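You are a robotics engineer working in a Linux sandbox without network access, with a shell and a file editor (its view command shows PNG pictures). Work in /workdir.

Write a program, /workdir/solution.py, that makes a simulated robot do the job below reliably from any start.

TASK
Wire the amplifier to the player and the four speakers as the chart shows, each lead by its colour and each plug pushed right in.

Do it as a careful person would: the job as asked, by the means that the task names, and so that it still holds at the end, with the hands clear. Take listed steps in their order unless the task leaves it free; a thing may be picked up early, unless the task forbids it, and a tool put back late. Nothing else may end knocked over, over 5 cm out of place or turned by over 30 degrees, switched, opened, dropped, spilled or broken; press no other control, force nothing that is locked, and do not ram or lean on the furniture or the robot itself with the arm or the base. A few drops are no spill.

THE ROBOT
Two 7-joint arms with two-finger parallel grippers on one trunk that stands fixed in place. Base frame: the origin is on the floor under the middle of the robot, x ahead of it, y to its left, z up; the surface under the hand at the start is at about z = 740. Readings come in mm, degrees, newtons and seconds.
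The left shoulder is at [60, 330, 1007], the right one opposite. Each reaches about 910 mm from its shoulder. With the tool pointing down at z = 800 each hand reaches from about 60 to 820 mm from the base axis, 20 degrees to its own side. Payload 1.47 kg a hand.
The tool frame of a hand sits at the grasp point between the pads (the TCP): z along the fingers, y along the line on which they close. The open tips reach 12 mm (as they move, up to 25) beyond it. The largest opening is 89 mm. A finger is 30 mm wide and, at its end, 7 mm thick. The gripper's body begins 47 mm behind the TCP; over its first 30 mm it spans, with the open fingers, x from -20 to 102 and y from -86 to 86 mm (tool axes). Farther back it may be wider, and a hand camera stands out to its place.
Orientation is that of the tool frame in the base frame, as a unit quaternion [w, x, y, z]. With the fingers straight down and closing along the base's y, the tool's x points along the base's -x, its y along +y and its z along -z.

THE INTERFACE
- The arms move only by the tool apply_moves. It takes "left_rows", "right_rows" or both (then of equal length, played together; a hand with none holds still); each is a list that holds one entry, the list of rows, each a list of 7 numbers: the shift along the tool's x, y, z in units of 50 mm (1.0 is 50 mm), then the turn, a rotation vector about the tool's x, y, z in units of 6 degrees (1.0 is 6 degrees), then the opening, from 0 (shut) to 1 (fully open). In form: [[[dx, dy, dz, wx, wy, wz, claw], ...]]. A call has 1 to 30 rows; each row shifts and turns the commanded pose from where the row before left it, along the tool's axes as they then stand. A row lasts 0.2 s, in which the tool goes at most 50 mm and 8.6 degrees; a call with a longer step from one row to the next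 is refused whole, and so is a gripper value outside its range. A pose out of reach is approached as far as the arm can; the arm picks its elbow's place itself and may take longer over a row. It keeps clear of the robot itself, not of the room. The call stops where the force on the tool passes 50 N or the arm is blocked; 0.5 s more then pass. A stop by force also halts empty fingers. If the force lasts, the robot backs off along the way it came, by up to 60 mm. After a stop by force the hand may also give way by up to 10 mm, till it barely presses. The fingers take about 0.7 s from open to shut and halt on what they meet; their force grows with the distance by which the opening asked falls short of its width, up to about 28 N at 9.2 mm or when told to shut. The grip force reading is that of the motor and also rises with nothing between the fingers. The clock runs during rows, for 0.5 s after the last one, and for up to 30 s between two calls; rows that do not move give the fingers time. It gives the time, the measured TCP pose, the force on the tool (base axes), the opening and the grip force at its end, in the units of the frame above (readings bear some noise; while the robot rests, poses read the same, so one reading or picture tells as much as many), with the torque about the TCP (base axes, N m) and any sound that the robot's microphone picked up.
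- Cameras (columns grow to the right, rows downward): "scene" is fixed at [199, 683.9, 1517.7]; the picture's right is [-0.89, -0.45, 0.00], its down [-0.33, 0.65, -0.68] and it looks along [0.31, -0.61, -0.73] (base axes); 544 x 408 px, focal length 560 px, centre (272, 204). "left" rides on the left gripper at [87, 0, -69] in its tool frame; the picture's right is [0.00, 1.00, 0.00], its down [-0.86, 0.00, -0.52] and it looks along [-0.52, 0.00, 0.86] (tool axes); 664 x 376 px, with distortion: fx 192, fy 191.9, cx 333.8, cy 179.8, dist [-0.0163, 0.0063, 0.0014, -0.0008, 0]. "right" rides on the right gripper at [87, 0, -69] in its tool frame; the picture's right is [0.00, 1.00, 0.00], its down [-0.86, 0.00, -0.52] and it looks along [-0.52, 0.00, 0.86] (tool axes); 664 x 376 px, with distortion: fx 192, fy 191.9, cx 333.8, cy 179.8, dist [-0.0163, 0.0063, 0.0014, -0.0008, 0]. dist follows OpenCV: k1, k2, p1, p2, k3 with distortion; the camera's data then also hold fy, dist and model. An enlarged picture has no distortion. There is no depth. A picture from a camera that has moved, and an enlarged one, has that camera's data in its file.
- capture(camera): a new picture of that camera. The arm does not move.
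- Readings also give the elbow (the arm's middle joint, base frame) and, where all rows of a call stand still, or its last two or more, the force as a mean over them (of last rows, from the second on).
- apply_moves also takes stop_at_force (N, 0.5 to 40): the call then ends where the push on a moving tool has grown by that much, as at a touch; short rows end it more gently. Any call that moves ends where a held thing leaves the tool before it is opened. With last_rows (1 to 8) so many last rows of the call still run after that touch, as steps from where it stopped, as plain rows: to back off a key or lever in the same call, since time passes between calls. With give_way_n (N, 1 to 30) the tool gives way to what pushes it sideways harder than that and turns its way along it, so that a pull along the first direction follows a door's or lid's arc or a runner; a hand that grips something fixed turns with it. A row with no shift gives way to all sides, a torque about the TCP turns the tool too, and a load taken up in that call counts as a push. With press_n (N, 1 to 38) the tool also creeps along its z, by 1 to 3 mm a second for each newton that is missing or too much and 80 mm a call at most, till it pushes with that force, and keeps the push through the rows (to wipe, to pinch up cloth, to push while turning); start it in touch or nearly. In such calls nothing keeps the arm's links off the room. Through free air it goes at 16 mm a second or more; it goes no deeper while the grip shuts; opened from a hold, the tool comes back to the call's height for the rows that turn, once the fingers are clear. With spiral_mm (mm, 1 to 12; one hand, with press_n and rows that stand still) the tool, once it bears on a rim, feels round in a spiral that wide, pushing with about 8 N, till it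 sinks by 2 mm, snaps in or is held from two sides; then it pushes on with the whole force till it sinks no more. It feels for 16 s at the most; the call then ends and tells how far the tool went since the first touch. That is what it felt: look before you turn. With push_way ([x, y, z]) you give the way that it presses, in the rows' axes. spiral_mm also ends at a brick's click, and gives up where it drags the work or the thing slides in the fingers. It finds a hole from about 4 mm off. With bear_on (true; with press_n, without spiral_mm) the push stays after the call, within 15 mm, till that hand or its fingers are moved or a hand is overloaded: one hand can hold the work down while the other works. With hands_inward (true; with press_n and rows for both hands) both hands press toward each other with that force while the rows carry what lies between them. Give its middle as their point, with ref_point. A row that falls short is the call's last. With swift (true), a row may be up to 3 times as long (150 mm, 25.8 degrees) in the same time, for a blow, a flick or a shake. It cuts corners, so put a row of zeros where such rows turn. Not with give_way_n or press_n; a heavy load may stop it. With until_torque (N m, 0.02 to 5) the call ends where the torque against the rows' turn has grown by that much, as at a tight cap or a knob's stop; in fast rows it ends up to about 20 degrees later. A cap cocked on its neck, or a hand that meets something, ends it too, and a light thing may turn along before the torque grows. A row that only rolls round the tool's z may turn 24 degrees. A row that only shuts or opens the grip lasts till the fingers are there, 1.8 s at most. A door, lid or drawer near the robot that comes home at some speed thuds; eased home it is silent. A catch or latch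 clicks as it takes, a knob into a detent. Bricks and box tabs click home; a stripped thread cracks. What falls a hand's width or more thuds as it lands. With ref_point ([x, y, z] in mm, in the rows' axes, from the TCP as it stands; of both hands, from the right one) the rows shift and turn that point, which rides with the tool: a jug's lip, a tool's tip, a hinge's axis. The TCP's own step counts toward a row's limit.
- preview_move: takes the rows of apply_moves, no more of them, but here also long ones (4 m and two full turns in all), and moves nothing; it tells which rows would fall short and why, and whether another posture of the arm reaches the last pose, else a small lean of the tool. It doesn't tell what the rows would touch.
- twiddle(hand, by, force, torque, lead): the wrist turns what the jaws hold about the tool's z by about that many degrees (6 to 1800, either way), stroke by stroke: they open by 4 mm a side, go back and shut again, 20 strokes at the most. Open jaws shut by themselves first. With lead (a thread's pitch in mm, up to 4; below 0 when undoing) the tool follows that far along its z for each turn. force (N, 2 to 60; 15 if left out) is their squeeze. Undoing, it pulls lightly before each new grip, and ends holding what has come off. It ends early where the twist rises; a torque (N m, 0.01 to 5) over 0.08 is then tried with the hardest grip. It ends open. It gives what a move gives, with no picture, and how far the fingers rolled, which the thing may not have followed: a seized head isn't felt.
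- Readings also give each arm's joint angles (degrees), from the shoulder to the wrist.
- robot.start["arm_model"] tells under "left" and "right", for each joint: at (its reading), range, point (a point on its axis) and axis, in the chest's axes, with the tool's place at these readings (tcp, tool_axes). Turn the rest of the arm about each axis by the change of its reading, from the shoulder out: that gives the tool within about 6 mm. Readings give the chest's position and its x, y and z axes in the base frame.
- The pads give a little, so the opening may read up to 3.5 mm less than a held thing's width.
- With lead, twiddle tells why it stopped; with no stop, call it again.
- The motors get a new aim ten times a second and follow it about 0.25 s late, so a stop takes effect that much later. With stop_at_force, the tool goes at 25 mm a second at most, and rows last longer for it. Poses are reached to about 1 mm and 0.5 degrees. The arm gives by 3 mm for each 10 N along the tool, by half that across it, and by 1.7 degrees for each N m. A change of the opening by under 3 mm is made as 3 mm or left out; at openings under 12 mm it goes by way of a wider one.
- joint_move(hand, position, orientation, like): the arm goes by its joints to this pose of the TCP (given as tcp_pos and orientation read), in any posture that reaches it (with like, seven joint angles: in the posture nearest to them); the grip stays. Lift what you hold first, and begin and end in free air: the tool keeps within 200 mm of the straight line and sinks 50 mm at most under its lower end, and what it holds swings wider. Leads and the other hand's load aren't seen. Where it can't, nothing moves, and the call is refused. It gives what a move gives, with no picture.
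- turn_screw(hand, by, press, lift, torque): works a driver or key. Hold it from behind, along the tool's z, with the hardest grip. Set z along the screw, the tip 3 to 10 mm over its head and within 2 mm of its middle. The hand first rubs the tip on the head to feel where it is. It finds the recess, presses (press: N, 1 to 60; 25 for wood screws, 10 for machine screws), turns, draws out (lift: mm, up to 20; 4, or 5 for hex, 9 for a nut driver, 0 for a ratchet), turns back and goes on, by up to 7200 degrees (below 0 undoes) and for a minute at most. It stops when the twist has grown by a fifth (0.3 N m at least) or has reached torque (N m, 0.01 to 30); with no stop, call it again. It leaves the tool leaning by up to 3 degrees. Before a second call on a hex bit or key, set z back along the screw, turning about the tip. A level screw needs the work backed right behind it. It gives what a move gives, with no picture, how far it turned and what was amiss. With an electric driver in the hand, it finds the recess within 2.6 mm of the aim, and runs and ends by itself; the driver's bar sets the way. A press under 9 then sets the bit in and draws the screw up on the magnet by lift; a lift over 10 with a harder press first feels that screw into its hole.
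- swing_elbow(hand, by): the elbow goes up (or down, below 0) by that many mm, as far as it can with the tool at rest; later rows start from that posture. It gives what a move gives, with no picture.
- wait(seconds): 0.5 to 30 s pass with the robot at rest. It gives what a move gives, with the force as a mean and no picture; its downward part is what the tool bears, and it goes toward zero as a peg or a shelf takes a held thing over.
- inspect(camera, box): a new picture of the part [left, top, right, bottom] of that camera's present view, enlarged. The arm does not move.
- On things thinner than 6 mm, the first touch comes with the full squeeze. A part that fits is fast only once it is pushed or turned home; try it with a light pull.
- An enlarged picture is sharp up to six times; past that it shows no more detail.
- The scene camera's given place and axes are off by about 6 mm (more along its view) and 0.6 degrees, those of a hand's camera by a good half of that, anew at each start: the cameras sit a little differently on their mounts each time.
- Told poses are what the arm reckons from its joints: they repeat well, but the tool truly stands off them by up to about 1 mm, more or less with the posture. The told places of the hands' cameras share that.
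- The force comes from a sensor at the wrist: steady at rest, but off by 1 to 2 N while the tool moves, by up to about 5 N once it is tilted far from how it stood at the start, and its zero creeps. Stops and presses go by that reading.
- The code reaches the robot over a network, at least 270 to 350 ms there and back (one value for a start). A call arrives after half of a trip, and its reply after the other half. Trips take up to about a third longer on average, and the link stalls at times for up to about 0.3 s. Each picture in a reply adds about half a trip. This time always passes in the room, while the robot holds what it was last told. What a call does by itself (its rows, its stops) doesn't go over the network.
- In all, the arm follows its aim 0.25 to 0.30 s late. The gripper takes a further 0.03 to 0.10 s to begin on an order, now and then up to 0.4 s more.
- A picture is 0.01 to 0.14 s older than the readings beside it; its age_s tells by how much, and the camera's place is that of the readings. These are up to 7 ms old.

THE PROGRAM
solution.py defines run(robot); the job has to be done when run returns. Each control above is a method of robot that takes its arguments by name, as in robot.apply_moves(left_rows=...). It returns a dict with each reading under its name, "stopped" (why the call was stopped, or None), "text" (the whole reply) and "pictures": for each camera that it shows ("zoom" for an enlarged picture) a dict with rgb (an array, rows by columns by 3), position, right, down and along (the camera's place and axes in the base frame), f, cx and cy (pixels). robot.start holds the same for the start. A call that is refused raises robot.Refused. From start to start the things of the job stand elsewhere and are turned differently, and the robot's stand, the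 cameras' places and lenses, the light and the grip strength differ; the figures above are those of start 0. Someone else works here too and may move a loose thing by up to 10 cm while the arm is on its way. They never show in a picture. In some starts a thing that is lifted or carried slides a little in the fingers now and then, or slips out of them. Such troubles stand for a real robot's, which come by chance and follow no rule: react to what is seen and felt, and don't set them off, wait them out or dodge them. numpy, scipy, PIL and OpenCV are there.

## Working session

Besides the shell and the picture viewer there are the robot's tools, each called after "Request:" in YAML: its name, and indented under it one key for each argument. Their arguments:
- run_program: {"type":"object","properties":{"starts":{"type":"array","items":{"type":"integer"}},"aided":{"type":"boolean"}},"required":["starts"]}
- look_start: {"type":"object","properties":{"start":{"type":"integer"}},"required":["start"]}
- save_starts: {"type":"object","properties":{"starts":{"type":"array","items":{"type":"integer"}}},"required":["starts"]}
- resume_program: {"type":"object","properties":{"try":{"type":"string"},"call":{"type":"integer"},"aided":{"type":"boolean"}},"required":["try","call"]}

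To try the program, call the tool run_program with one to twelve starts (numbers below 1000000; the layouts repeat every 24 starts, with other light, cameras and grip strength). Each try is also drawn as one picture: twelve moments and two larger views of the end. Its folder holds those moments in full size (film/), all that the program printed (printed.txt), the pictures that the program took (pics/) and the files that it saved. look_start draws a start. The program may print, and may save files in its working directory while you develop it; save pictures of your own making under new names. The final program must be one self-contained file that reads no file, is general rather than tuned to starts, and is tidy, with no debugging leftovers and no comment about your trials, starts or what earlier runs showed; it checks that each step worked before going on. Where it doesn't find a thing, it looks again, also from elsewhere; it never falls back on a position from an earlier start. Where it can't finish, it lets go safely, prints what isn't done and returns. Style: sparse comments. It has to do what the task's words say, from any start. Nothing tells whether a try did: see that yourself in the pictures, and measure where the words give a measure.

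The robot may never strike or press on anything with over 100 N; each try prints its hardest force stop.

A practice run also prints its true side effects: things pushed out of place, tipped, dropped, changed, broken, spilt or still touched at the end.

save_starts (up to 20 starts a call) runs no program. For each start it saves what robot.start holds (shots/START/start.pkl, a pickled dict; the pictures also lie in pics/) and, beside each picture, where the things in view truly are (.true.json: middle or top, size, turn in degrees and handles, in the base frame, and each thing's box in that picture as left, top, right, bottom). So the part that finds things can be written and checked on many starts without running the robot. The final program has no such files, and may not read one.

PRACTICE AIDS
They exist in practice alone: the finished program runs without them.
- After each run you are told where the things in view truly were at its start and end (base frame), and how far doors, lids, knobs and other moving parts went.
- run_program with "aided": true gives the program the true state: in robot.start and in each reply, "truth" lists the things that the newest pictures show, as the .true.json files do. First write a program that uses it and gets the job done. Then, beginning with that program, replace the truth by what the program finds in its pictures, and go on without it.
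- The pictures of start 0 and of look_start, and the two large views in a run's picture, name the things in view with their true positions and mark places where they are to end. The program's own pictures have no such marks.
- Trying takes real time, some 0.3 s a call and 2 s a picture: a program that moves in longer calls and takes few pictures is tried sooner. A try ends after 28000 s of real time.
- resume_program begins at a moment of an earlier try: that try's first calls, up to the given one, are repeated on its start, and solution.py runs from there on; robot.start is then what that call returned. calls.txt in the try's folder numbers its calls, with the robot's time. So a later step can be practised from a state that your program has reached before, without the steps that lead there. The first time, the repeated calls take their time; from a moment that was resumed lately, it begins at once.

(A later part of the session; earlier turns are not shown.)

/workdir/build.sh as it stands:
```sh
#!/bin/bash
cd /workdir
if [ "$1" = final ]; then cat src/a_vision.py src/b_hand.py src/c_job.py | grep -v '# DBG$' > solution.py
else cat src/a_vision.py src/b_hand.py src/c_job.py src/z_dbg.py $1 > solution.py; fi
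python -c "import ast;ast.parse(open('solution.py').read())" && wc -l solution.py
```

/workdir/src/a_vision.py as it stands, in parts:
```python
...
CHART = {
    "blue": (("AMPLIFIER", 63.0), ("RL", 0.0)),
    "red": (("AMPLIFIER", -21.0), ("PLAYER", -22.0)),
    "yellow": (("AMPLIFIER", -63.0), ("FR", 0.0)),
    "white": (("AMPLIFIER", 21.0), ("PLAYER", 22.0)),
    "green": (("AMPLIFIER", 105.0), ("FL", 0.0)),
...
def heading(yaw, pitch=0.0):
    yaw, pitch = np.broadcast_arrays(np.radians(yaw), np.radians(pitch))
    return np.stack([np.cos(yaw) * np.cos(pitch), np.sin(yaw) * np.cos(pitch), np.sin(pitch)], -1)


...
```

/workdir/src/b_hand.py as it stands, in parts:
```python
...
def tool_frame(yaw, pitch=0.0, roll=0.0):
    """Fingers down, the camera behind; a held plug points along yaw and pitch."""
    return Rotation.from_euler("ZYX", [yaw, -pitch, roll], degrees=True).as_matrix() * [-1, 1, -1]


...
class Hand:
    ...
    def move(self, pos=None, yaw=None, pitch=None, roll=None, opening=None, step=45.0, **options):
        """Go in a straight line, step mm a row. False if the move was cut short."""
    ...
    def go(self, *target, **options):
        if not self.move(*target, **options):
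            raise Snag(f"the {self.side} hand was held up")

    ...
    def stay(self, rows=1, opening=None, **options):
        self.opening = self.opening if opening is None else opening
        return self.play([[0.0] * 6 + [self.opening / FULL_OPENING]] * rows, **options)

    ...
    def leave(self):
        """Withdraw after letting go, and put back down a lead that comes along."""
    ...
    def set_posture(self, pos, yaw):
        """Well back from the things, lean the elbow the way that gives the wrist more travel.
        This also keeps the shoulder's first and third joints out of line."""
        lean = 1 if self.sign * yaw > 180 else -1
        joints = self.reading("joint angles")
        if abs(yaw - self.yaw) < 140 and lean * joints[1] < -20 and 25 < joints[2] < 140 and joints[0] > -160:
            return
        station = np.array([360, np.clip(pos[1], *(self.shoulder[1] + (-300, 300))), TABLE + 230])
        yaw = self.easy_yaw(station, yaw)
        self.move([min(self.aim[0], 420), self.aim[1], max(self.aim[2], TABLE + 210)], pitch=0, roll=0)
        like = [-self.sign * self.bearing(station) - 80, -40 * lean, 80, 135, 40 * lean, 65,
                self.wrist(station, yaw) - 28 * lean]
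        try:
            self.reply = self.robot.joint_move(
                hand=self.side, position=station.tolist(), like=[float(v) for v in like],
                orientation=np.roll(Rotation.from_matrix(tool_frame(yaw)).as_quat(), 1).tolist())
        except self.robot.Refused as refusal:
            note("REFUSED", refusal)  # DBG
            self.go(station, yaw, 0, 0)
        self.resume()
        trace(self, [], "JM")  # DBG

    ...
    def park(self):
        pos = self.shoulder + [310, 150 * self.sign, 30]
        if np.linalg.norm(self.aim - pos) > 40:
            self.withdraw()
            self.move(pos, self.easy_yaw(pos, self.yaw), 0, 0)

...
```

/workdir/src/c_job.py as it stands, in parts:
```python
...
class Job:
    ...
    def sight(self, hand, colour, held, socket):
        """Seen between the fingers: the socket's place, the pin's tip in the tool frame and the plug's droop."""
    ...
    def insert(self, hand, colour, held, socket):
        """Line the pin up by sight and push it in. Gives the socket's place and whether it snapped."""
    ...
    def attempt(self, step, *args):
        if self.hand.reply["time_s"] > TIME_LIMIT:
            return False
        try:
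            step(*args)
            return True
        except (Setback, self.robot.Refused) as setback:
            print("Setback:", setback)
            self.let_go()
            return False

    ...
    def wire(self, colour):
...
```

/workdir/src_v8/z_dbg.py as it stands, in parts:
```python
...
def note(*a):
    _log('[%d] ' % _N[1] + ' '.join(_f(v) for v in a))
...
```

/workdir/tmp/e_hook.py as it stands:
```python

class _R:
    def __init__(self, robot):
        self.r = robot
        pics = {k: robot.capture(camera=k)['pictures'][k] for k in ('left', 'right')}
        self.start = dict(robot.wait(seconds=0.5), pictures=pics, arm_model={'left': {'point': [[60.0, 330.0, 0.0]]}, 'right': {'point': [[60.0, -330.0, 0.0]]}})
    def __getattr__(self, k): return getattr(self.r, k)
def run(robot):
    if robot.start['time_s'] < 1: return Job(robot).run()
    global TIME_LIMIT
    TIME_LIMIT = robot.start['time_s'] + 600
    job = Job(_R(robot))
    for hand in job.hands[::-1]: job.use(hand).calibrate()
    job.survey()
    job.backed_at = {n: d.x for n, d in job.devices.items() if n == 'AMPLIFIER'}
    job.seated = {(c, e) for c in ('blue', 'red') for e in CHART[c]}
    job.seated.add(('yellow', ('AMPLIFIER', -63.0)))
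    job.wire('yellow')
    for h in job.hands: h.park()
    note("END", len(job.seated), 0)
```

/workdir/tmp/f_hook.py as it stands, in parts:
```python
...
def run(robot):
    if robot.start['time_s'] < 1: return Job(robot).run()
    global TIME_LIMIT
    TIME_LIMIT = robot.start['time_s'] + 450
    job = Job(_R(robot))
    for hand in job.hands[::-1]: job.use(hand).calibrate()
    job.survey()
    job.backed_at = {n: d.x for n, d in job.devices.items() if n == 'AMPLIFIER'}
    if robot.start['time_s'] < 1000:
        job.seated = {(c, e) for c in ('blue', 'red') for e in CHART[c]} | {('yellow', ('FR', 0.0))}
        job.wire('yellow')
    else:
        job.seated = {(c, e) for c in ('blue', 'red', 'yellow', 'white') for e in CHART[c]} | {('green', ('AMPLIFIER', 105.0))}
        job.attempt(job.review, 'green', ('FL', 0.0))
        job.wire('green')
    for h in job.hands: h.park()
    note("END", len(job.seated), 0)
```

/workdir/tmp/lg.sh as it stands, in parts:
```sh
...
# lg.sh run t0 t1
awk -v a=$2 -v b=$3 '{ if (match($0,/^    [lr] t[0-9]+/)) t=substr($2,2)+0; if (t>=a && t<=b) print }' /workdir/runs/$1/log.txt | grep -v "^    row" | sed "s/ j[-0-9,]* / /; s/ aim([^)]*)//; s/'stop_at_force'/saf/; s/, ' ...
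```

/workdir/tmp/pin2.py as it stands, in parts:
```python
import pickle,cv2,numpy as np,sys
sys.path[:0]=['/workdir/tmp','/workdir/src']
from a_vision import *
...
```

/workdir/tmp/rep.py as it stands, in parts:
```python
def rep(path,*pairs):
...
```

```bash
cd /workdir && python - <<'EOF'
s=open('tmp/e_hook.py').read()
a=s.index("    job.seated = {"); b=s.index("    for h in job.hands: h.park()")
s=s[:a]+'''    job.seated = {(c, e) for c in ('blue', 'red') for e in CHART[c]} | {('yellow', ('FR', 0.0))}
    depths, whole = [6.0, 4.5, 7.5], job.insert
    def partial_insert(hand, colour, held, socket):
        if not depths or job.effort.fumbles: return whole(hand, colour, held, socket)
        ring, tip, droop = job.sight(hand, colour, held, socket)
        way = heading(hand.yaw)
        hand.go(hand.aim + ring - 4 * way - (hand.pos + tool_frame(hand.yaw, droop) @ tip), pitch=droop, step=5)
        hand.move(hand.aim + (4 + depths.pop(0)) * way, step=1, stop_at_force=9)
        hand.stay(opening=24); hand.leave()
        return ring, False
    job.insert = partial_insert
    job.wire('yellow'); job.wire('white')
'''+s[b:]
open('tmp/g_hook.py','w').write(s)
EOF
./build.sh tmp/g_hook.py
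```

```text
1713 solution.py
```

Request:
resume_program:
  try: "037_start135"
  call: 334

```text
start 135: the program ran to its end; ended at 1138 s after 191 calls; force stops 0; side effects: none; picture: runs/042_start135/film.png
truly, at the start (base frame, mm): white audio lead middle [351.0, 320.0, 743.0]; white jack plug middle [365.0, 220.0, 746.0], turned 174.0 degrees; white jack plug middle [329.0, 224.0, 746.0], turned 174.0 degrees; red audio lead middle [414.0, -110.0, 743.0]; red jack plug middle [418.0, -10.0, 746.0], turned 8.0 degrees; red jack plug middle [383.0, -15.0, 746.0], turned -172.0 degrees; green audio lead middle [315.0, 196.0, 743.0]; green jack plug middle [320.0, 97.0, 746.0], turned 172.0 degrees; green jack plug middle [284.0, 102.0, 746.0], turned 172.0 degrees; blue audio lead middle [414.0, 188.0, 743.0]; blue jack plug middle [404.0, 90.0, 746.0], turned 165.0 degrees; blue jack plug middle [370.0, 100.0, 746.0], turned 165.0 degrees; yellow audio lead middle [351.0, -87.0, 744.0]; yellow jack plug middle [371.0, 17.0, 746.0], turned 2.0 degrees; yellow jack plug middle [341.0, 29.0, 746.0], turned -177.0 degrees; purple audio lead middle [315.0, -83.0, 744.0]
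truly, at the end (base frame, mm): white audio lead middle [396.0, 61.0, 767.0]; white jack plug middle [474.0, 159.0, 785.0], turned -90.0 degrees; white jack plug middle [474.0, -39.0, 785.0], turned -91.0 degrees; red audio lead middle [395.0, 16.0, 764.0]; red jack plug middle [474.0, -83.0, 785.0], turned -87.0 degrees; red jack plug middle [473.0, 117.0, 785.0], turned -89.0 degrees; green audio lead middle [316.0, 197.0, 743.0]; blue audio lead middle [389.0, 279.0, 771.0]; blue jack plug middle [474.0, 339.0, 785.0], turned -93.0 degrees; blue jack plug middle [474.0, 202.0, 785.0], turned -90.0 degrees; yellow audio lead middle [392.0, -56.0, 765.0]; yellow jack plug middle [474.0, -182.0, 785.0], turned -87.0 degrees; purple audio lead middle [290.0, -109.0, 742.0]; black control knob middle [369.0, -612.0, 890.0], turned -90.0 degrees; black control knob middle [405.0, -612.0, 890.0], turned -90.0 degrees; black control knob middle [441.0, -612.0, 890.0], turned -90.0 degrees
```

```bash
cd /workdir && grep -E "^\[[0-9]+\] (held|droop|depth|spiral|RESULT|lay)|^!!|press_n|w0\.0|w[3-9]\.[0-9] " runs/042_start135/log.txt | sed "s/ j[-0-9,]* / /; s/ aim([^)]*)//; s/'push_way': \[[^]]*\], //; s/'ref_point': \[[^]]*\]//; s/, 'give_way_n': [0-9.]*//; s/ T([^)]*)//" | cut -c1-140 | head -60
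```

```text
[817] held (-7.9,-0.00,21.1) 11.2
[830] droop 0.65
[842] RESULT yellow (AMPLIFIER,-63.0) False 10.8
    l t851 n1 yaw0/0/0 at(430.1,77.6,795.8) F(-0.50,-0.30,0.20) w6.1  
    l t853 n4 yaw0/0/0 at(429.6,77.7,802.2) F(-1.50,0.40,-0.50) w6.1 {'stop_at_force': 3} ["stopped in row 4 (left hand): the force on the t
    l t856 n9 yaw0/-0/0 at(436.2,77.8,801.0) F(-15.6,1.00,0.00) w6.1 {'press_n': 18, } 
    l t859 n9 yaw-1/-1/0 at(442.9,77.8,802.5) F(-27.8,1.50,2.60) w6.1 {'press_n': 28, } ['heard: snap']
    l t861 n6 yaw-1/-3/0 at(442.6,78.6,803.1) F(-0.70,-0.10,-0.20) w6.1 {'press_n': 1} 
[868] RESULT yellow (AMPLIFIER,-63.0) True 0.20
[899] held (-8.6,0.00,20.9) 11.9
[910] droop 0.00
[922] RESULT white (AMPLIFIER,21.0) False None
!! Setback: the white plug did not stay in
[935] RESULT white (AMPLIFIER,21.0) False None
[937] RESULT white (PLAYER,22.0) False None
[970] held (-15.9,0.00,20.2) 11.5
[980] droop -0.00
    r t985 n10 yaw0/-0/0 at(451.8,162.9,805.3) F(-9.8,-3.9,1.50) w11.5 {'press_n': 10, 'push_way': [-0.9999998076085527, -0.0006203085543390
[985] depth 9.2
    r t988 n9 yaw0/-0/-0 at(454.2,161.7,804.3) F(-19.1,-1.40,-0.50) w11.2 {'press_n': 20, } 
[988] depth 11.5 -0.80
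    r t991 n9 yaw1/-1/0 at(459.3,161.6,804.0) F(-26.5,-2.40,-1.30) w11.2 {'press_n': 26, } ['heard: snap']
[990] depth 17.6 2.19
    r t993 n6 yaw1/2/1 at(458.4,158.2,802.9) F(-2.40,2.00,-2.20) w11.2 {'press_n': 1} 
[1000] RESULT white (AMPLIFIER,21.0) True 0.40
[1033] held (-13.5,0.00,22.3) 11.2
[1033] lay down 1.00 (303.7,58.5,768.3) -1.61
[1084] held (-11.8,0.00,20.6) 11.2
[1098] droop 8.6
[1110] RESULT white (PLAYER,22.0) False 10.4
    r t1119 n1 yaw0/0/0 at(429.4,-39.1,796.0) F(-1.00,1.00,0.40) w6.1  
    r t1121 n4 yaw0/0/0 at(429.0,-39.4,802.1) F(-0.80,0.80,-1.30) w5.8 {'stop_at_force': 3} 
    r t1124 n9 yaw0/0/0 at(439.6,-38.2,801.3) F(-18.8,-1.00,0.40) w5.8 {'press_n': 18, } ['heard: snap']
    r t1126 n6 yaw1/-1/-0 at(439.5,-39.3,801.6) F(-0.90,0.70,0.00) w5.8 {'press_n': 1} 
[1133] RESULT white (PLAYER,22.0) True 0.00
```

```bash
cd /workdir && cp -r src src_v9 && sed -n 150,540p src/a_vision.py
```

```text
        uv = self.project(points)
        return map_coordinates(image, [uv[..., 1], uv[..., 0]], order=1, mode="nearest")

    def plan(self, image, xs, ys, z):
        """The image as it would lie on a level plane: rows along x, columns along y."""
        grid = np.stack(np.broadcast_arrays(xs[:, None], ys[None], z), -1)
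        uv = np.float32(self.project(grid))
        return cv2.remap(image, uv[..., 0], uv[..., 1], cv2.INTER_LINEAR)

    def along_ray(self, point, z):
        d = point - self.origin
        return self.origin + d * (z - self.origin[2]) / d[2]

    def chroma(self):
        r, g, b = np.moveaxis(self.rgb, 2, 0)
        return (r - g) / 2 ** 0.5, (r + g - 2 * b) / 6 ** 0.5

    @cached_property
    def background(self):
        """Brightness of the table round each pixel."""
        usual = np.percentile(self.grey, 75)
        bare = np.where((self.grey < 0.45 * usual) | (np.hypot(*self.chroma()) > 0.2 * usual), usual, self.grey)
        small = np.uint8(np.clip(cv2.resize(bare, None, fx=0.2, fy=0.2, interpolation=cv2.INTER_AREA), 0, 255))
        smooth = cv2.GaussianBlur(np.float32(cv2.medianBlur(small, max(int(self.f / 14) | 1, 25))), (0, 0), 2)
        return np.maximum(cv2.resize(smooth, self.grey.shape[::-1]), 0.6 * usual)

    def clutter(self):
        """1 where something other than bare table shows."""
        level = self.background
        odd = (np.hypot(*self.chroma()) > 0.15 * level) | (np.abs(self.grey / level - 1) > 0.28)
        return np.float32(odd | (self.open < 1))

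    def ink(self, colour):
        """How much each pixel looks like that lead, from about 0 to 1."""
        a, b = self.chroma()
        size, level = np.hypot(a, b), self.background
        if colour == "white":
            plain = np.clip(2 - size / level / 0.1, 0, 1)
            return np.clip((self.grey / level - 1) / 0.3, -0.3, 1) * plain * self.open
        off = np.abs(wrap(np.degrees(np.arctan2(b, a)) - HUES[colour]))
        return np.clip(size / level / 0.35, 0, 1) * np.clip((24 - off) / 10, 0, 1) * self.open

    def silhouette(self, colour):
        """A lead at its true width: blur fattens a coloured cable, and shade thins a white barrel."""
        ink, scale = self.ink(colour), self.f / (self.origin[2] - TABLE)
        if colour == "white":
            return maximum_filter(np.clip(2 * ink - 0.4, 0, 1), round(1.8 * scale))
        size = np.hypot(*self.chroma()) / self.background * np.minimum(3 * ink, 1)
        peak = maximum_filter(size, round(9 * scale))
        return np.clip(2.5 * size / (peak + 0.001) - 0.75, 0, 1) * np.clip((peak - 0.18) / 0.1, 0, 1)

    def inks(self, colours):
        """1 where any of these leads shows."""
        return np.float32(np.max([0 * self.open] + [self.ink(colour) for colour in colours], 0) > 0.6)


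def share_of(views, images, points):
    """The mean of the images at the points; the later view counts, and 1 where none sees a point."""
    values = 1.0
    for view, image in zip(views, images):
        values = np.where(view.sees(points), view.sample(image, points), values)
    return values.mean()


def stirred(before, after):
    """The share of a picture in which a lead has come or gone, the camera being at rest."""
    changed = np.zeros(before.grey.shape, bool)
    for colour in CHART:
        a, b = before.ink(colour), after.ink(colour)
        changed |= (a > 0.75) & (maximum_filter(b, 5) < 0.25) | (b > 0.75) & (maximum_filter(a, 5) < 0.25)
    return (changed * before.open * after.open).mean()


def finger_outline(width):
    """Points just inside and just outside the open fingers' outline, in the tool frame."""
    h = width / 2
    edges = (((15, h + 3, 11), (15, h + 6, 11), (0.6, 0, 0.7)),
             ((-9, h, 11), (10, h, 11), (0, -0.8, 0.3)),
             ((-14.8, h, 1), (-14.8, h, 8), (0, -0.9, 0)),
             ((15.6, h + 7, -3), (15.6, h + 7, 9), (0, 0.9, 0)))
    points = np.vstack([np.linspace(a, b, 10) for a, b, _ in edges])
    normals = np.repeat([n for _, _, n in edges], 10, 0)
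    points, normals = (np.vstack([v, v * [1, -1, 1]]) for v in (points, normals))
    return points, normals


def fit_camera(picture, tcp, frame, width):
    """From where a camera's own fingers show: its true offset (tool frame), its roll, its colour cast,
    and the contrast of the faintest edge."""
    view = View(picture)
    points, normals = (v @ frame.T for v in finger_outline(width))
    level = np.percentile(view.grey, 75)

    def contrast(trials, reach):
        seen = tcp + points - (trials[:, :3] @ frame.T)[:, None] - view.origin
        seen -= np.radians(trials[:, 3, None, None]) * np.cross(view.axes[:, 2], seen)
        step = [view.sample(view.grey, view.origin + seen + k * reach * normals) for k in (1, -1)]
        return np.clip((step[0] - step[1]) / level, -0.2, 0.8)

    grid = np.mgrid[-12:13:1.5, -12:13:1.5, -14:15:1.5, 0:1].reshape(4, -1).T
    best = grid[contrast(grid, 1.5).mean(1).argmax()]
    best, _ = climb(lambda t: contrast(t, 0.8).mean(1), best, (1, 1, 1, 0.3))
    best, _ = climb(lambda t: contrast(t, 0.35).mean(1), best, (0.4, 0.4, 0.4, 0.2))
    table = view.rgb[(view.grey > 0.8 * level) & (view.grey < 1.1 * level)]
    cast = np.median(table / table.mean(1, keepdims=True), 0)
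    return best[:3], (0, 0, best[3]), cast, contrast(best[None], 0.6).reshape(8, -1).mean(1).min()


def lettering(text, width, height):
    canvas = Image.new("L", (800, 160))
    ImageDraw.Draw(canvas).text((20, 20), text, 255, ImageFont.load_default(100), stroke_width=3)
    return np.float32(canvas.crop(canvas.getbbox()).resize((width, height), Image.LANCZOS)) / 255


@lru_cache(None)
def top_pattern(name):
    """A device's top, at 1 pixel a mm: rows run back from the face, columns to the left."""
    speaker = name in SPEAKERS
    top = np.zeros((4 * 76, 4 * 64) if speaker else (4 * 28, 4 * 88), "f4")
    top[4 * 56:] = 0.7
    text = lettering(name, *{"AMPLIFIER": (276, 38), "PLAYER": (198, 38)}.get(name, (112, 64)))
    row, col = (105 if speaker else 58) - text.shape[0] // 2, (top.shape[1] - text.shape[1]) // 2 - 3 * speaker
    top[row:row + text.shape[0], col:col + text.shape[1]] = text[::-1, ::-1]
    return cv2.resize(cv2.GaussianBlur(top, (0, 0), 2.5), None, fx=0.25, fy=0.25, interpolation=cv2.INTER_AREA)


def fit_device(view, guess, label_only=False):
    """Refine a device's place by its top. Also gives the match, 1 at best."""
    top = top_pattern(guess.name)
    back, left = np.indices(top.shape) + np.array([0.5, 0.5 - top.shape[1] / 2])[:, None, None]
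    busy = np.abs(cv2.Laplacian(cv2.blur(top, (3, 3)), -1)) > 0.005
    keep = (busy | (np.arange(top.size).reshape(top.shape) % 5 == 0)) & (back > 4)
    if label_only:
        keep = (np.abs(back - 26) < 11) & (np.abs(left) < 18)
    back, left, model = back[keep], left[keep], unit(top[keep] - top[keep].mean())
    z = TABLE + HEIGHT[guess.name]

    def score(trials):
        seen = view.sample(view.grey, np.array([Device(guess.name, *t).point(back, left, z) for t in trials]))
        seen -= seen.mean(1, keepdims=True)
        return seen @ model / (np.linalg.norm(seen, axis=1) + 1)

    best, quality = climb(score, (guess.x, guess.y, guess.yaw), (0.8, 0.8, 1.5), 6, 50)
    return Device(guess.name, *best), quality


def match_turned(plan, pattern, anchor, yaws, count, normalise=False):
    """The best matches of a pattern in a plan, as (value, row, column, yaw) of its anchor pixel."""
    reach = int(np.hypot(*np.maximum(anchor, np.subtract(pattern.shape, anchor)))) + 1
    best, best_yaw = np.full(plan.shape, -9, "f4"), np.zeros(plan.shape)
    for yaw in yaws:
        turn = cv2.getRotationMatrix2D(anchor[::-1], yaw, 1)
        turn[:, 2] += reach - np.array(anchor[::-1])
        kernel, mask = (cv2.warpAffine(a, turn, (2 * reach + 1,) * 2) for a in (pattern, np.ones_like(pattern)))
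        value = cv2.filter2D(plan, -1, kernel)
        if normalise:
            mean, square = (cv2.filter2D(a, -1, mask / pattern.size) for a in (plan, plan ** 2))
            value = (value / pattern.size - mean * pattern.mean()) / pattern.std()
            value /= np.sqrt(np.maximum(square - mean ** 2, 200))
        best_yaw[value > best] = yaw
        best = np.maximum(best, value)
    found = []
    for _ in range(count):
        row, col = np.unravel_index(best.argmax(), best.shape)
        found.append((float(best[row, col]), row, col, best_yaw[row, col]))
        cv2.circle(best, (int(col), int(row)), 30 if normalise else 11, -9, -1)
    return found


def find_devices(view, xs, ys, askew=48):
    """The devices whose tops show whole in the view: name -> (device, match)."""
    found = {}
    for kind in ("AMPLIFIER", "PLAYER", "RL"):
        top, z = top_pattern(kind), TABLE + HEIGHT[kind]
        anchor = ((top.shape[0] - 1) / 2, (top.shape[1] - 1) / 2)
        yaws, count = (range(-askew, askew + 1, 8), 4) if kind in SPEAKERS else (range(-30, 31, 4), 2)
        for value, row, col, yaw in match_turned(view.plan(view.grey, xs, ys, z), top, anchor, yaws, count, True):
            if value < 0.55:
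                break
            x, y, _ = np.array([xs[row], ys[col], 0]) - top.shape[0] / 2 * heading(yaw)
            device, quality = fit_device(view, Device(kind, x, y, yaw))
            if kind in SPEAKERS and quality > 0.7:
                labels = {name: fit_device(view, Device(name, device.x, device.y, device.yaw), True)[1]
                          for name in SPEAKERS}
                device.name = max(labels, key=labels.get)
                device, quality = fit_device(view, device)
                quality = min(quality, labels[device.name])
            whole = view.sees(device.point([5, 5, top.shape[0] - 12], [-30, 30, 0], z)).all()
            if whole and quality > max(0.76, found.get(device.name, (0, 0))[1]):
                found[device.name] = device, quality
    return found


@lru_cache(None)
def plug_pattern():
    ahead, side = np.mgrid[-40:31, -15:16]
    side = np.abs(side)
    parts = ((1.0, (np.abs(ahead) <= 12) & (side >= 2) & (side <= 4)),
             (0.25, (ahead <= -16) & (ahead >= -32) & (side <= 1)),
             (-0.5, (np.abs(ahead) <= 12) & (side >= 8) & (side <= 10)),
             (-0.3, (ahead <= -19) & (ahead >= -30) & (side >= 6) & (side <= 8)),
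             (-0.6, (ahead >= 17) & (ahead <= 24) & (side <= 4)))
    return np.float32(sum(weight * part / part.sum() for weight, part in parts))


def plug_likeness(view, own, maybe, poses):
    """About 1 where a pose (x, y, yaw) shows a barrel with a pin before it and a thin cable behind."""
    middle = np.c_[poses[:, :2], np.full(len(poses), TABLE + RADIUS)][:, None, None]
    ahead, left = (way(poses[:, 2])[:, None, None] for way in (heading, left_of))

    def strip(image, aheads, lefts):
        points = middle + np.array(aheads)[:, None, None] * ahead + np.array(lefts)[:, None] * left
        return np.where(view.sees(points) & (view.sample(view.open, points) > 0.5), view.sample(image, points), np.nan)

    barrel = strip(maybe, range(-9, 10, 2), (-4.2, 0, 4.2)).min(2)
    flanks = strip(own, range(-9, 10, 3), (-8.5, 8.5)).mean(1)
    shoulder = strip(own, (17, 19, 21), (-4, 0, 4)).max(2)
    glint = strip(view.grey / view.background, range(18, 26, 2), (-4.5, -1, 0, 1, 4.5))
    pin = np.minimum(np.abs(glint[..., 1:4] - glint[..., ::4].mean(2, keepdims=True)).max(2) / 0.15, 1)
    pin *= 1 - strip(maybe, range(18, 26, 2), [0])[..., 0]
    neck = strip(maybe, (-20, -23, -26), [0])[..., 0] - strip(own, (-20, -23, -26), (-6, 6)).mean(2)
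    parts = ((0.7, barrel, 0), (-0.35, shoulder, 1), (0.15, pin, 0), (0.18, neck, 0),
             (-0.2, flanks, 0), (-0.25, flanks.min(1, keepdims=True), 0))
    return sum(weight * np.nan_to_num(part, nan=unseen).mean(1) for weight, part, unseen in parts)


def find_plugs(view, colour, xs, ys):
    """Things shaped like a plug of that colour, best first, placed as if they lay on the table."""
    z, own = TABLE + RADIUS, view.silhouette(colour)
    maybe = np.maximum(own, 0.6 * view.inks(set(CHART) - {colour}))
    nudges = np.mgrid[-4:5, -4:5, -8:9:4].reshape(3, -1).T
    found, plugs = [], []
    for value, row, col, yaw in match_turned(view.plan(own, xs, ys, z), plug_pattern(), (40, 15), range(0, 360, 10), 8):
        if value > 0.3:
            poses = nudges + (xs[row], ys[col], yaw)
            scores = plug_likeness(view, own, maybe, poses)
            x, y, yaw = poses[scores.argmax()]
            found.append(Plug(np.array([x, y, z]), wrap(yaw), 0.0, scores.max()))
    for plug in sorted(found, key=lambda p: -p.score):
        if plug.score > 0.48 and all(other.distance(plug.pos) > 2 for other in plugs):
            plugs.append(plug)
    return plugs


def lies_under(view, colour, plug):
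    """Whether another lead crosses over the plug: it then shows on the plug and on both sides of it."""
    points = plug.strip(np.arange(-BOOT - 10, PIN_TIP + 10), (9, 0, -9))
    left, middle, right = view.sample(view.inks(set(CHART) - {colour}), points).T
    flanks = np.minimum(maximum_filter1d(left, 21), maximum_filter1d(right, 21))
    return np.minimum(middle, flanks)[10:-10].max() > 0.5


def crosses(view, colour, others):
    """Whether a lead meets any of the others."""
    return (maximum_filter(view.inks([colour]), 7) * view.inks(others)).sum() > 15


def follow_cable(view, colour, plug):
    """Points 5 mm apart along a plug's cable, as far as it shows (beam search)."""
    own, start = view.ink(colour), view.along_ray(plug.point(-BOOT), TABLE + 2)
    image, turns = np.maximum(own, 0.4 * view.inks(CHART)), np.arange(-30, 31, 7.5)
    paths, yaws, scores = start[None, None], np.array([plug.yaw + 180]), np.zeros(1)
    for _ in range(int(CABLE_LENGTH / 5)):
        yaws, paths = (yaws[:, None] + turns).ravel(), np.repeat(paths, len(turns), 0)
        heads = paths[:, -1] + 5 * heading(yaws)
        scores = (scores[:, None] - (turns / 45) ** 2).ravel() + view.sample(image, heads) * view.sees(heads)
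        order = np.argsort(-scores)
        _, distinct = np.unique(np.c_[heads[:, :2] // 1.5, yaws // 15][order], axis=0, return_index=True)
        best = order[np.sort(distinct)[:120]]
        paths, yaws, scores = np.concatenate([paths, heads[:, None]], 1)[best], yaws[best], scores[best]
    return paths[0, :np.cumsum(view.sample(own, paths[0]) * view.sees(paths[0]) - 0.4).argmax() + 1]


def snare_depth(view, colour, plug, wired):
    """For a plug within the loop of a wired lead: how far along its cable that lead lies over it. Else 0."""
    before = plug.pos + box(range(-190, -10), [0], [0])
    loops = [other for other in wired if view.sample(view.inks([other]), before).sum() > 1.5]
    if not loops:
        return 0
    path = follow_cable(view, colour, plug)[:22]
    near = np.linspace(path[:-1], path[1:], 5, False, axis=1).reshape(-1, 1, 3) + box((-1, 0, 1), (-1, 0, 1), [0])
    own, over = (view.sample(image, near).max(1) for image in (view.ink(colour), view.inks(loops)))
    return max(np.flatnonzero((over > 0.6) & (own < 0.45)) + 1, default=0)


def fit_cable(view, colour, guess):
    """The straight stretch of cable next to the guess."""
    ink, stretches = view.ink(colour), []
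    for left, turn in product(range(-10, 11), range(-20, 21, 5)):
        stretch = Plug(guess.point(0, left), guess.yaw + turn)
        stretch.score = view.sample(ink, stretch.strip(np.arange(-15, 16, 3), (-1, 0, 1))).mean() - abs(left) / 60
        stretches.append(stretch)
    return max(stretches, key=lambda stretch: stretch.score)


def barrel_outline(origin, trials):
    """Points on the barrel's outline as seen from origin, and the way out at each."""
    pos, axis = trials[:, None, :3], heading(trials[:, 3], trials[:, 4])[:, None]
    sight = unit(pos - origin)
    side = unit(np.cross(axis, sight))
    rise = np.cross(axis, side) * np.sign((axis * sight).sum(-1, keepdims=True))
    along = np.linspace(-11, 11, 10)[:, None]
    front, rear = np.linspace(-0.8, 0.8, 10)[:, None], np.array([-0.8, -0.72, 0.72, 0.8])[:, None]
    parts = [(along * axis + k * RADIUS * side, k * side) for k in (1, -1)]
    for end, across in ((1, front), (-1, rear)):
        rim = RADIUS * (across * side + end * np.sqrt(1 - across ** 2) * rise)
        parts.append((end * BARREL * axis + rim, end * axis))
    return (pos + np.concatenate([p for p, _ in parts], 1),
            np.concatenate([np.broadcast_to(n, p.shape) for p, n in parts], 1))


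def fit_plug(views, colour, guess, spread):
    inks = [view.ink(colour) for view in views]

    def score(trials, reach):
        total = -0.0002 * np.abs(trials[:, 4])
        for view, ink in zip(views, inks):
            points, out = barrel_outline(view.origin, trials)
            total += (view.sample(ink, points - reach * out) - view.sample(ink, points + reach * out)).mean(1)
        return total / len(views)

    best, _ = climb(lambda t: score(t, 1.6), (*guess.pos, guess.yaw, guess.pitch), spread)
    best, quality = climb(lambda t: score(t, 0.6), best, 0.35 * np.array(spread))
    return Plug(best[:3], wrap(best[3]), best[4], quality)


def crossing(lines):
    """The point nearest to lines given as (point, direction)."""
    weights = [np.eye(3) - np.outer(unit(d), unit(d)) for _, d in lines]
    return np.linalg.solve(sum(weights), sum(w @ p for w, (p, _) in zip(weights, lines)))


def triangulate(views, colour, sights):
    """A plug's pose from where it shows in two views."""
    pos = crossing([(view.origin, sight.pos - view.origin) for view, sight in zip(views, sights)])
    pos = views[1].along_ray(sights[1].pos, np.clip(pos[2], TABLE, TABLE + 50))
    return fit_plug(views, colour, Plug(pos, sights[1].yaw), (1.5, 1.5, 2.5, 4, 8))


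def fit_socket(view, guess, yaw, visible=None):
    """The middle of the ring near guess, on its level, and how clearly it shows.
    Without a test of what is visible, only the arc that a plug would leave free counts."""
    angles = np.linspace(0, 2 * np.pi, 48, endpoint=False)[:, None]
    spokes = np.cos(angles) * left_of(yaw) + np.sin(angles) * UP
    spokes, radii = np.vstack([spokes, spokes[::3]]), np.repeat([8.1, 2.8], [48, 16])[:, None]
    arc = (radii[:, 0] > RADIUS) & (spokes[:, 2] > -0.6)
    steps = np.array([heading(yaw), left_of(yaw)])
    image = np.log(view.grey + 10)

    def score(trials):
        middle = guess + (trials @ steps)[:, None]
        inner, ring, outer = (view.sample(image, middle + (radii + d) * spokes) for d in (-1.2, 0, 1.2))
        weight = visible(middle + radii * spokes) if visible else arc
        return (np.clip(ring - np.maximum(inner, outer), -0.1, 0.25) * weight).sum(-1) / (weight.sum(-1) + 8) / 0.25

    grid = np.mgrid[-12:12.1:0.6, -8:8.1:0.5].reshape(2, -1).T
    best, quality = climb(score, grid[score(grid).argmax()], (0.5, 0.4), 3, 60)
    return guess + best @ steps, quality


def cable_under(view, colour, ring):
    """Whether another lead runs along the panel under the plug in a socket."""
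    others = view.inks(set(CHART) - {colour})
    flanks = view.sample(others, ring + box([-2], (-12, -11, -10, 10, 11, 12), range(-14, 5))).reshape(2, 3, -1)
    on_top = view.sample(others, ring + box([-2], (-2, 0, 2), (3, 4, 5)))
    return flanks.mean(1).max(1).min() > 0.8 and on_top.mean() < 0.5


def barrel_end(view, colour, top, way, offsets):
    """How far along way from top the barrel's colour ends, seen against a dark panel."""
    a, b = view.chroma()
    hue = np.radians(HUES.get(colour, 0))
    image = 0.35 * view.grey + (colour != "white") * (a * np.cos(hue) + b * np.sin(hue))
    across = np.array([-2.8, -2.2, 2.2, 2.8])[:, None]
    rim = top + across * np.cross(UP, way) - across ** 2 / (2 * RADIUS) * UP
    before, after = (view.sample(image, rim + (offsets[:, None, None] + d) * way).mean(1) for d in (-0.8, 0.8))
    drop = (before - after) / (np.abs(before).max() + 5)
    return offsets[drop.argmax()], drop.max()


def pin_droop(view, front, yaw):
    """How far a held plug points down, from how little of its pin shows beyond the barrel's front."""
    slant, whole = np.arcsin(unit(view.origin - front)[2]), PIN_TIP - BARREL + 0.4
    lengths = np.arange(whole, RADIUS / np.tan(slant) + 0.7, -0.2)[::-1]
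    image = view.sample(np.log(view.grey + 10), Plug(front, yaw).strip(lengths, np.arange(-2.4, 2.5, 0.3)))
    shading = np.abs(image[:, 2:] - image[:, :-2]).clip(0, 0.2).mean(1)
    shown = lengths[np.cumsum(np.minimum(shading - 0.03, 0.03)).argmax()]
    return np.degrees(slant - np.arcsin(shown / whole * np.sin(slant)))
```

```bash
cd /workdir && python - <<'EOF'
import sys; sys.path.insert(0,'/workdir/tmp')
from rep import rep
rep('src/b_hand.py','''        except self.robot.Refused as refusal:
            note("REFUSED", refusal)  # DBG
''','''        except self.robot.Refused:
            note("REFUSED")  # DBG
''')
rep('src/c_job.py','except (Setback, self.robot.Refused) as setback:','except (Setback, self.robot.Refused, ValueError) as setback:')
EOF
./build.sh
```

```text
1684 solution.py
```

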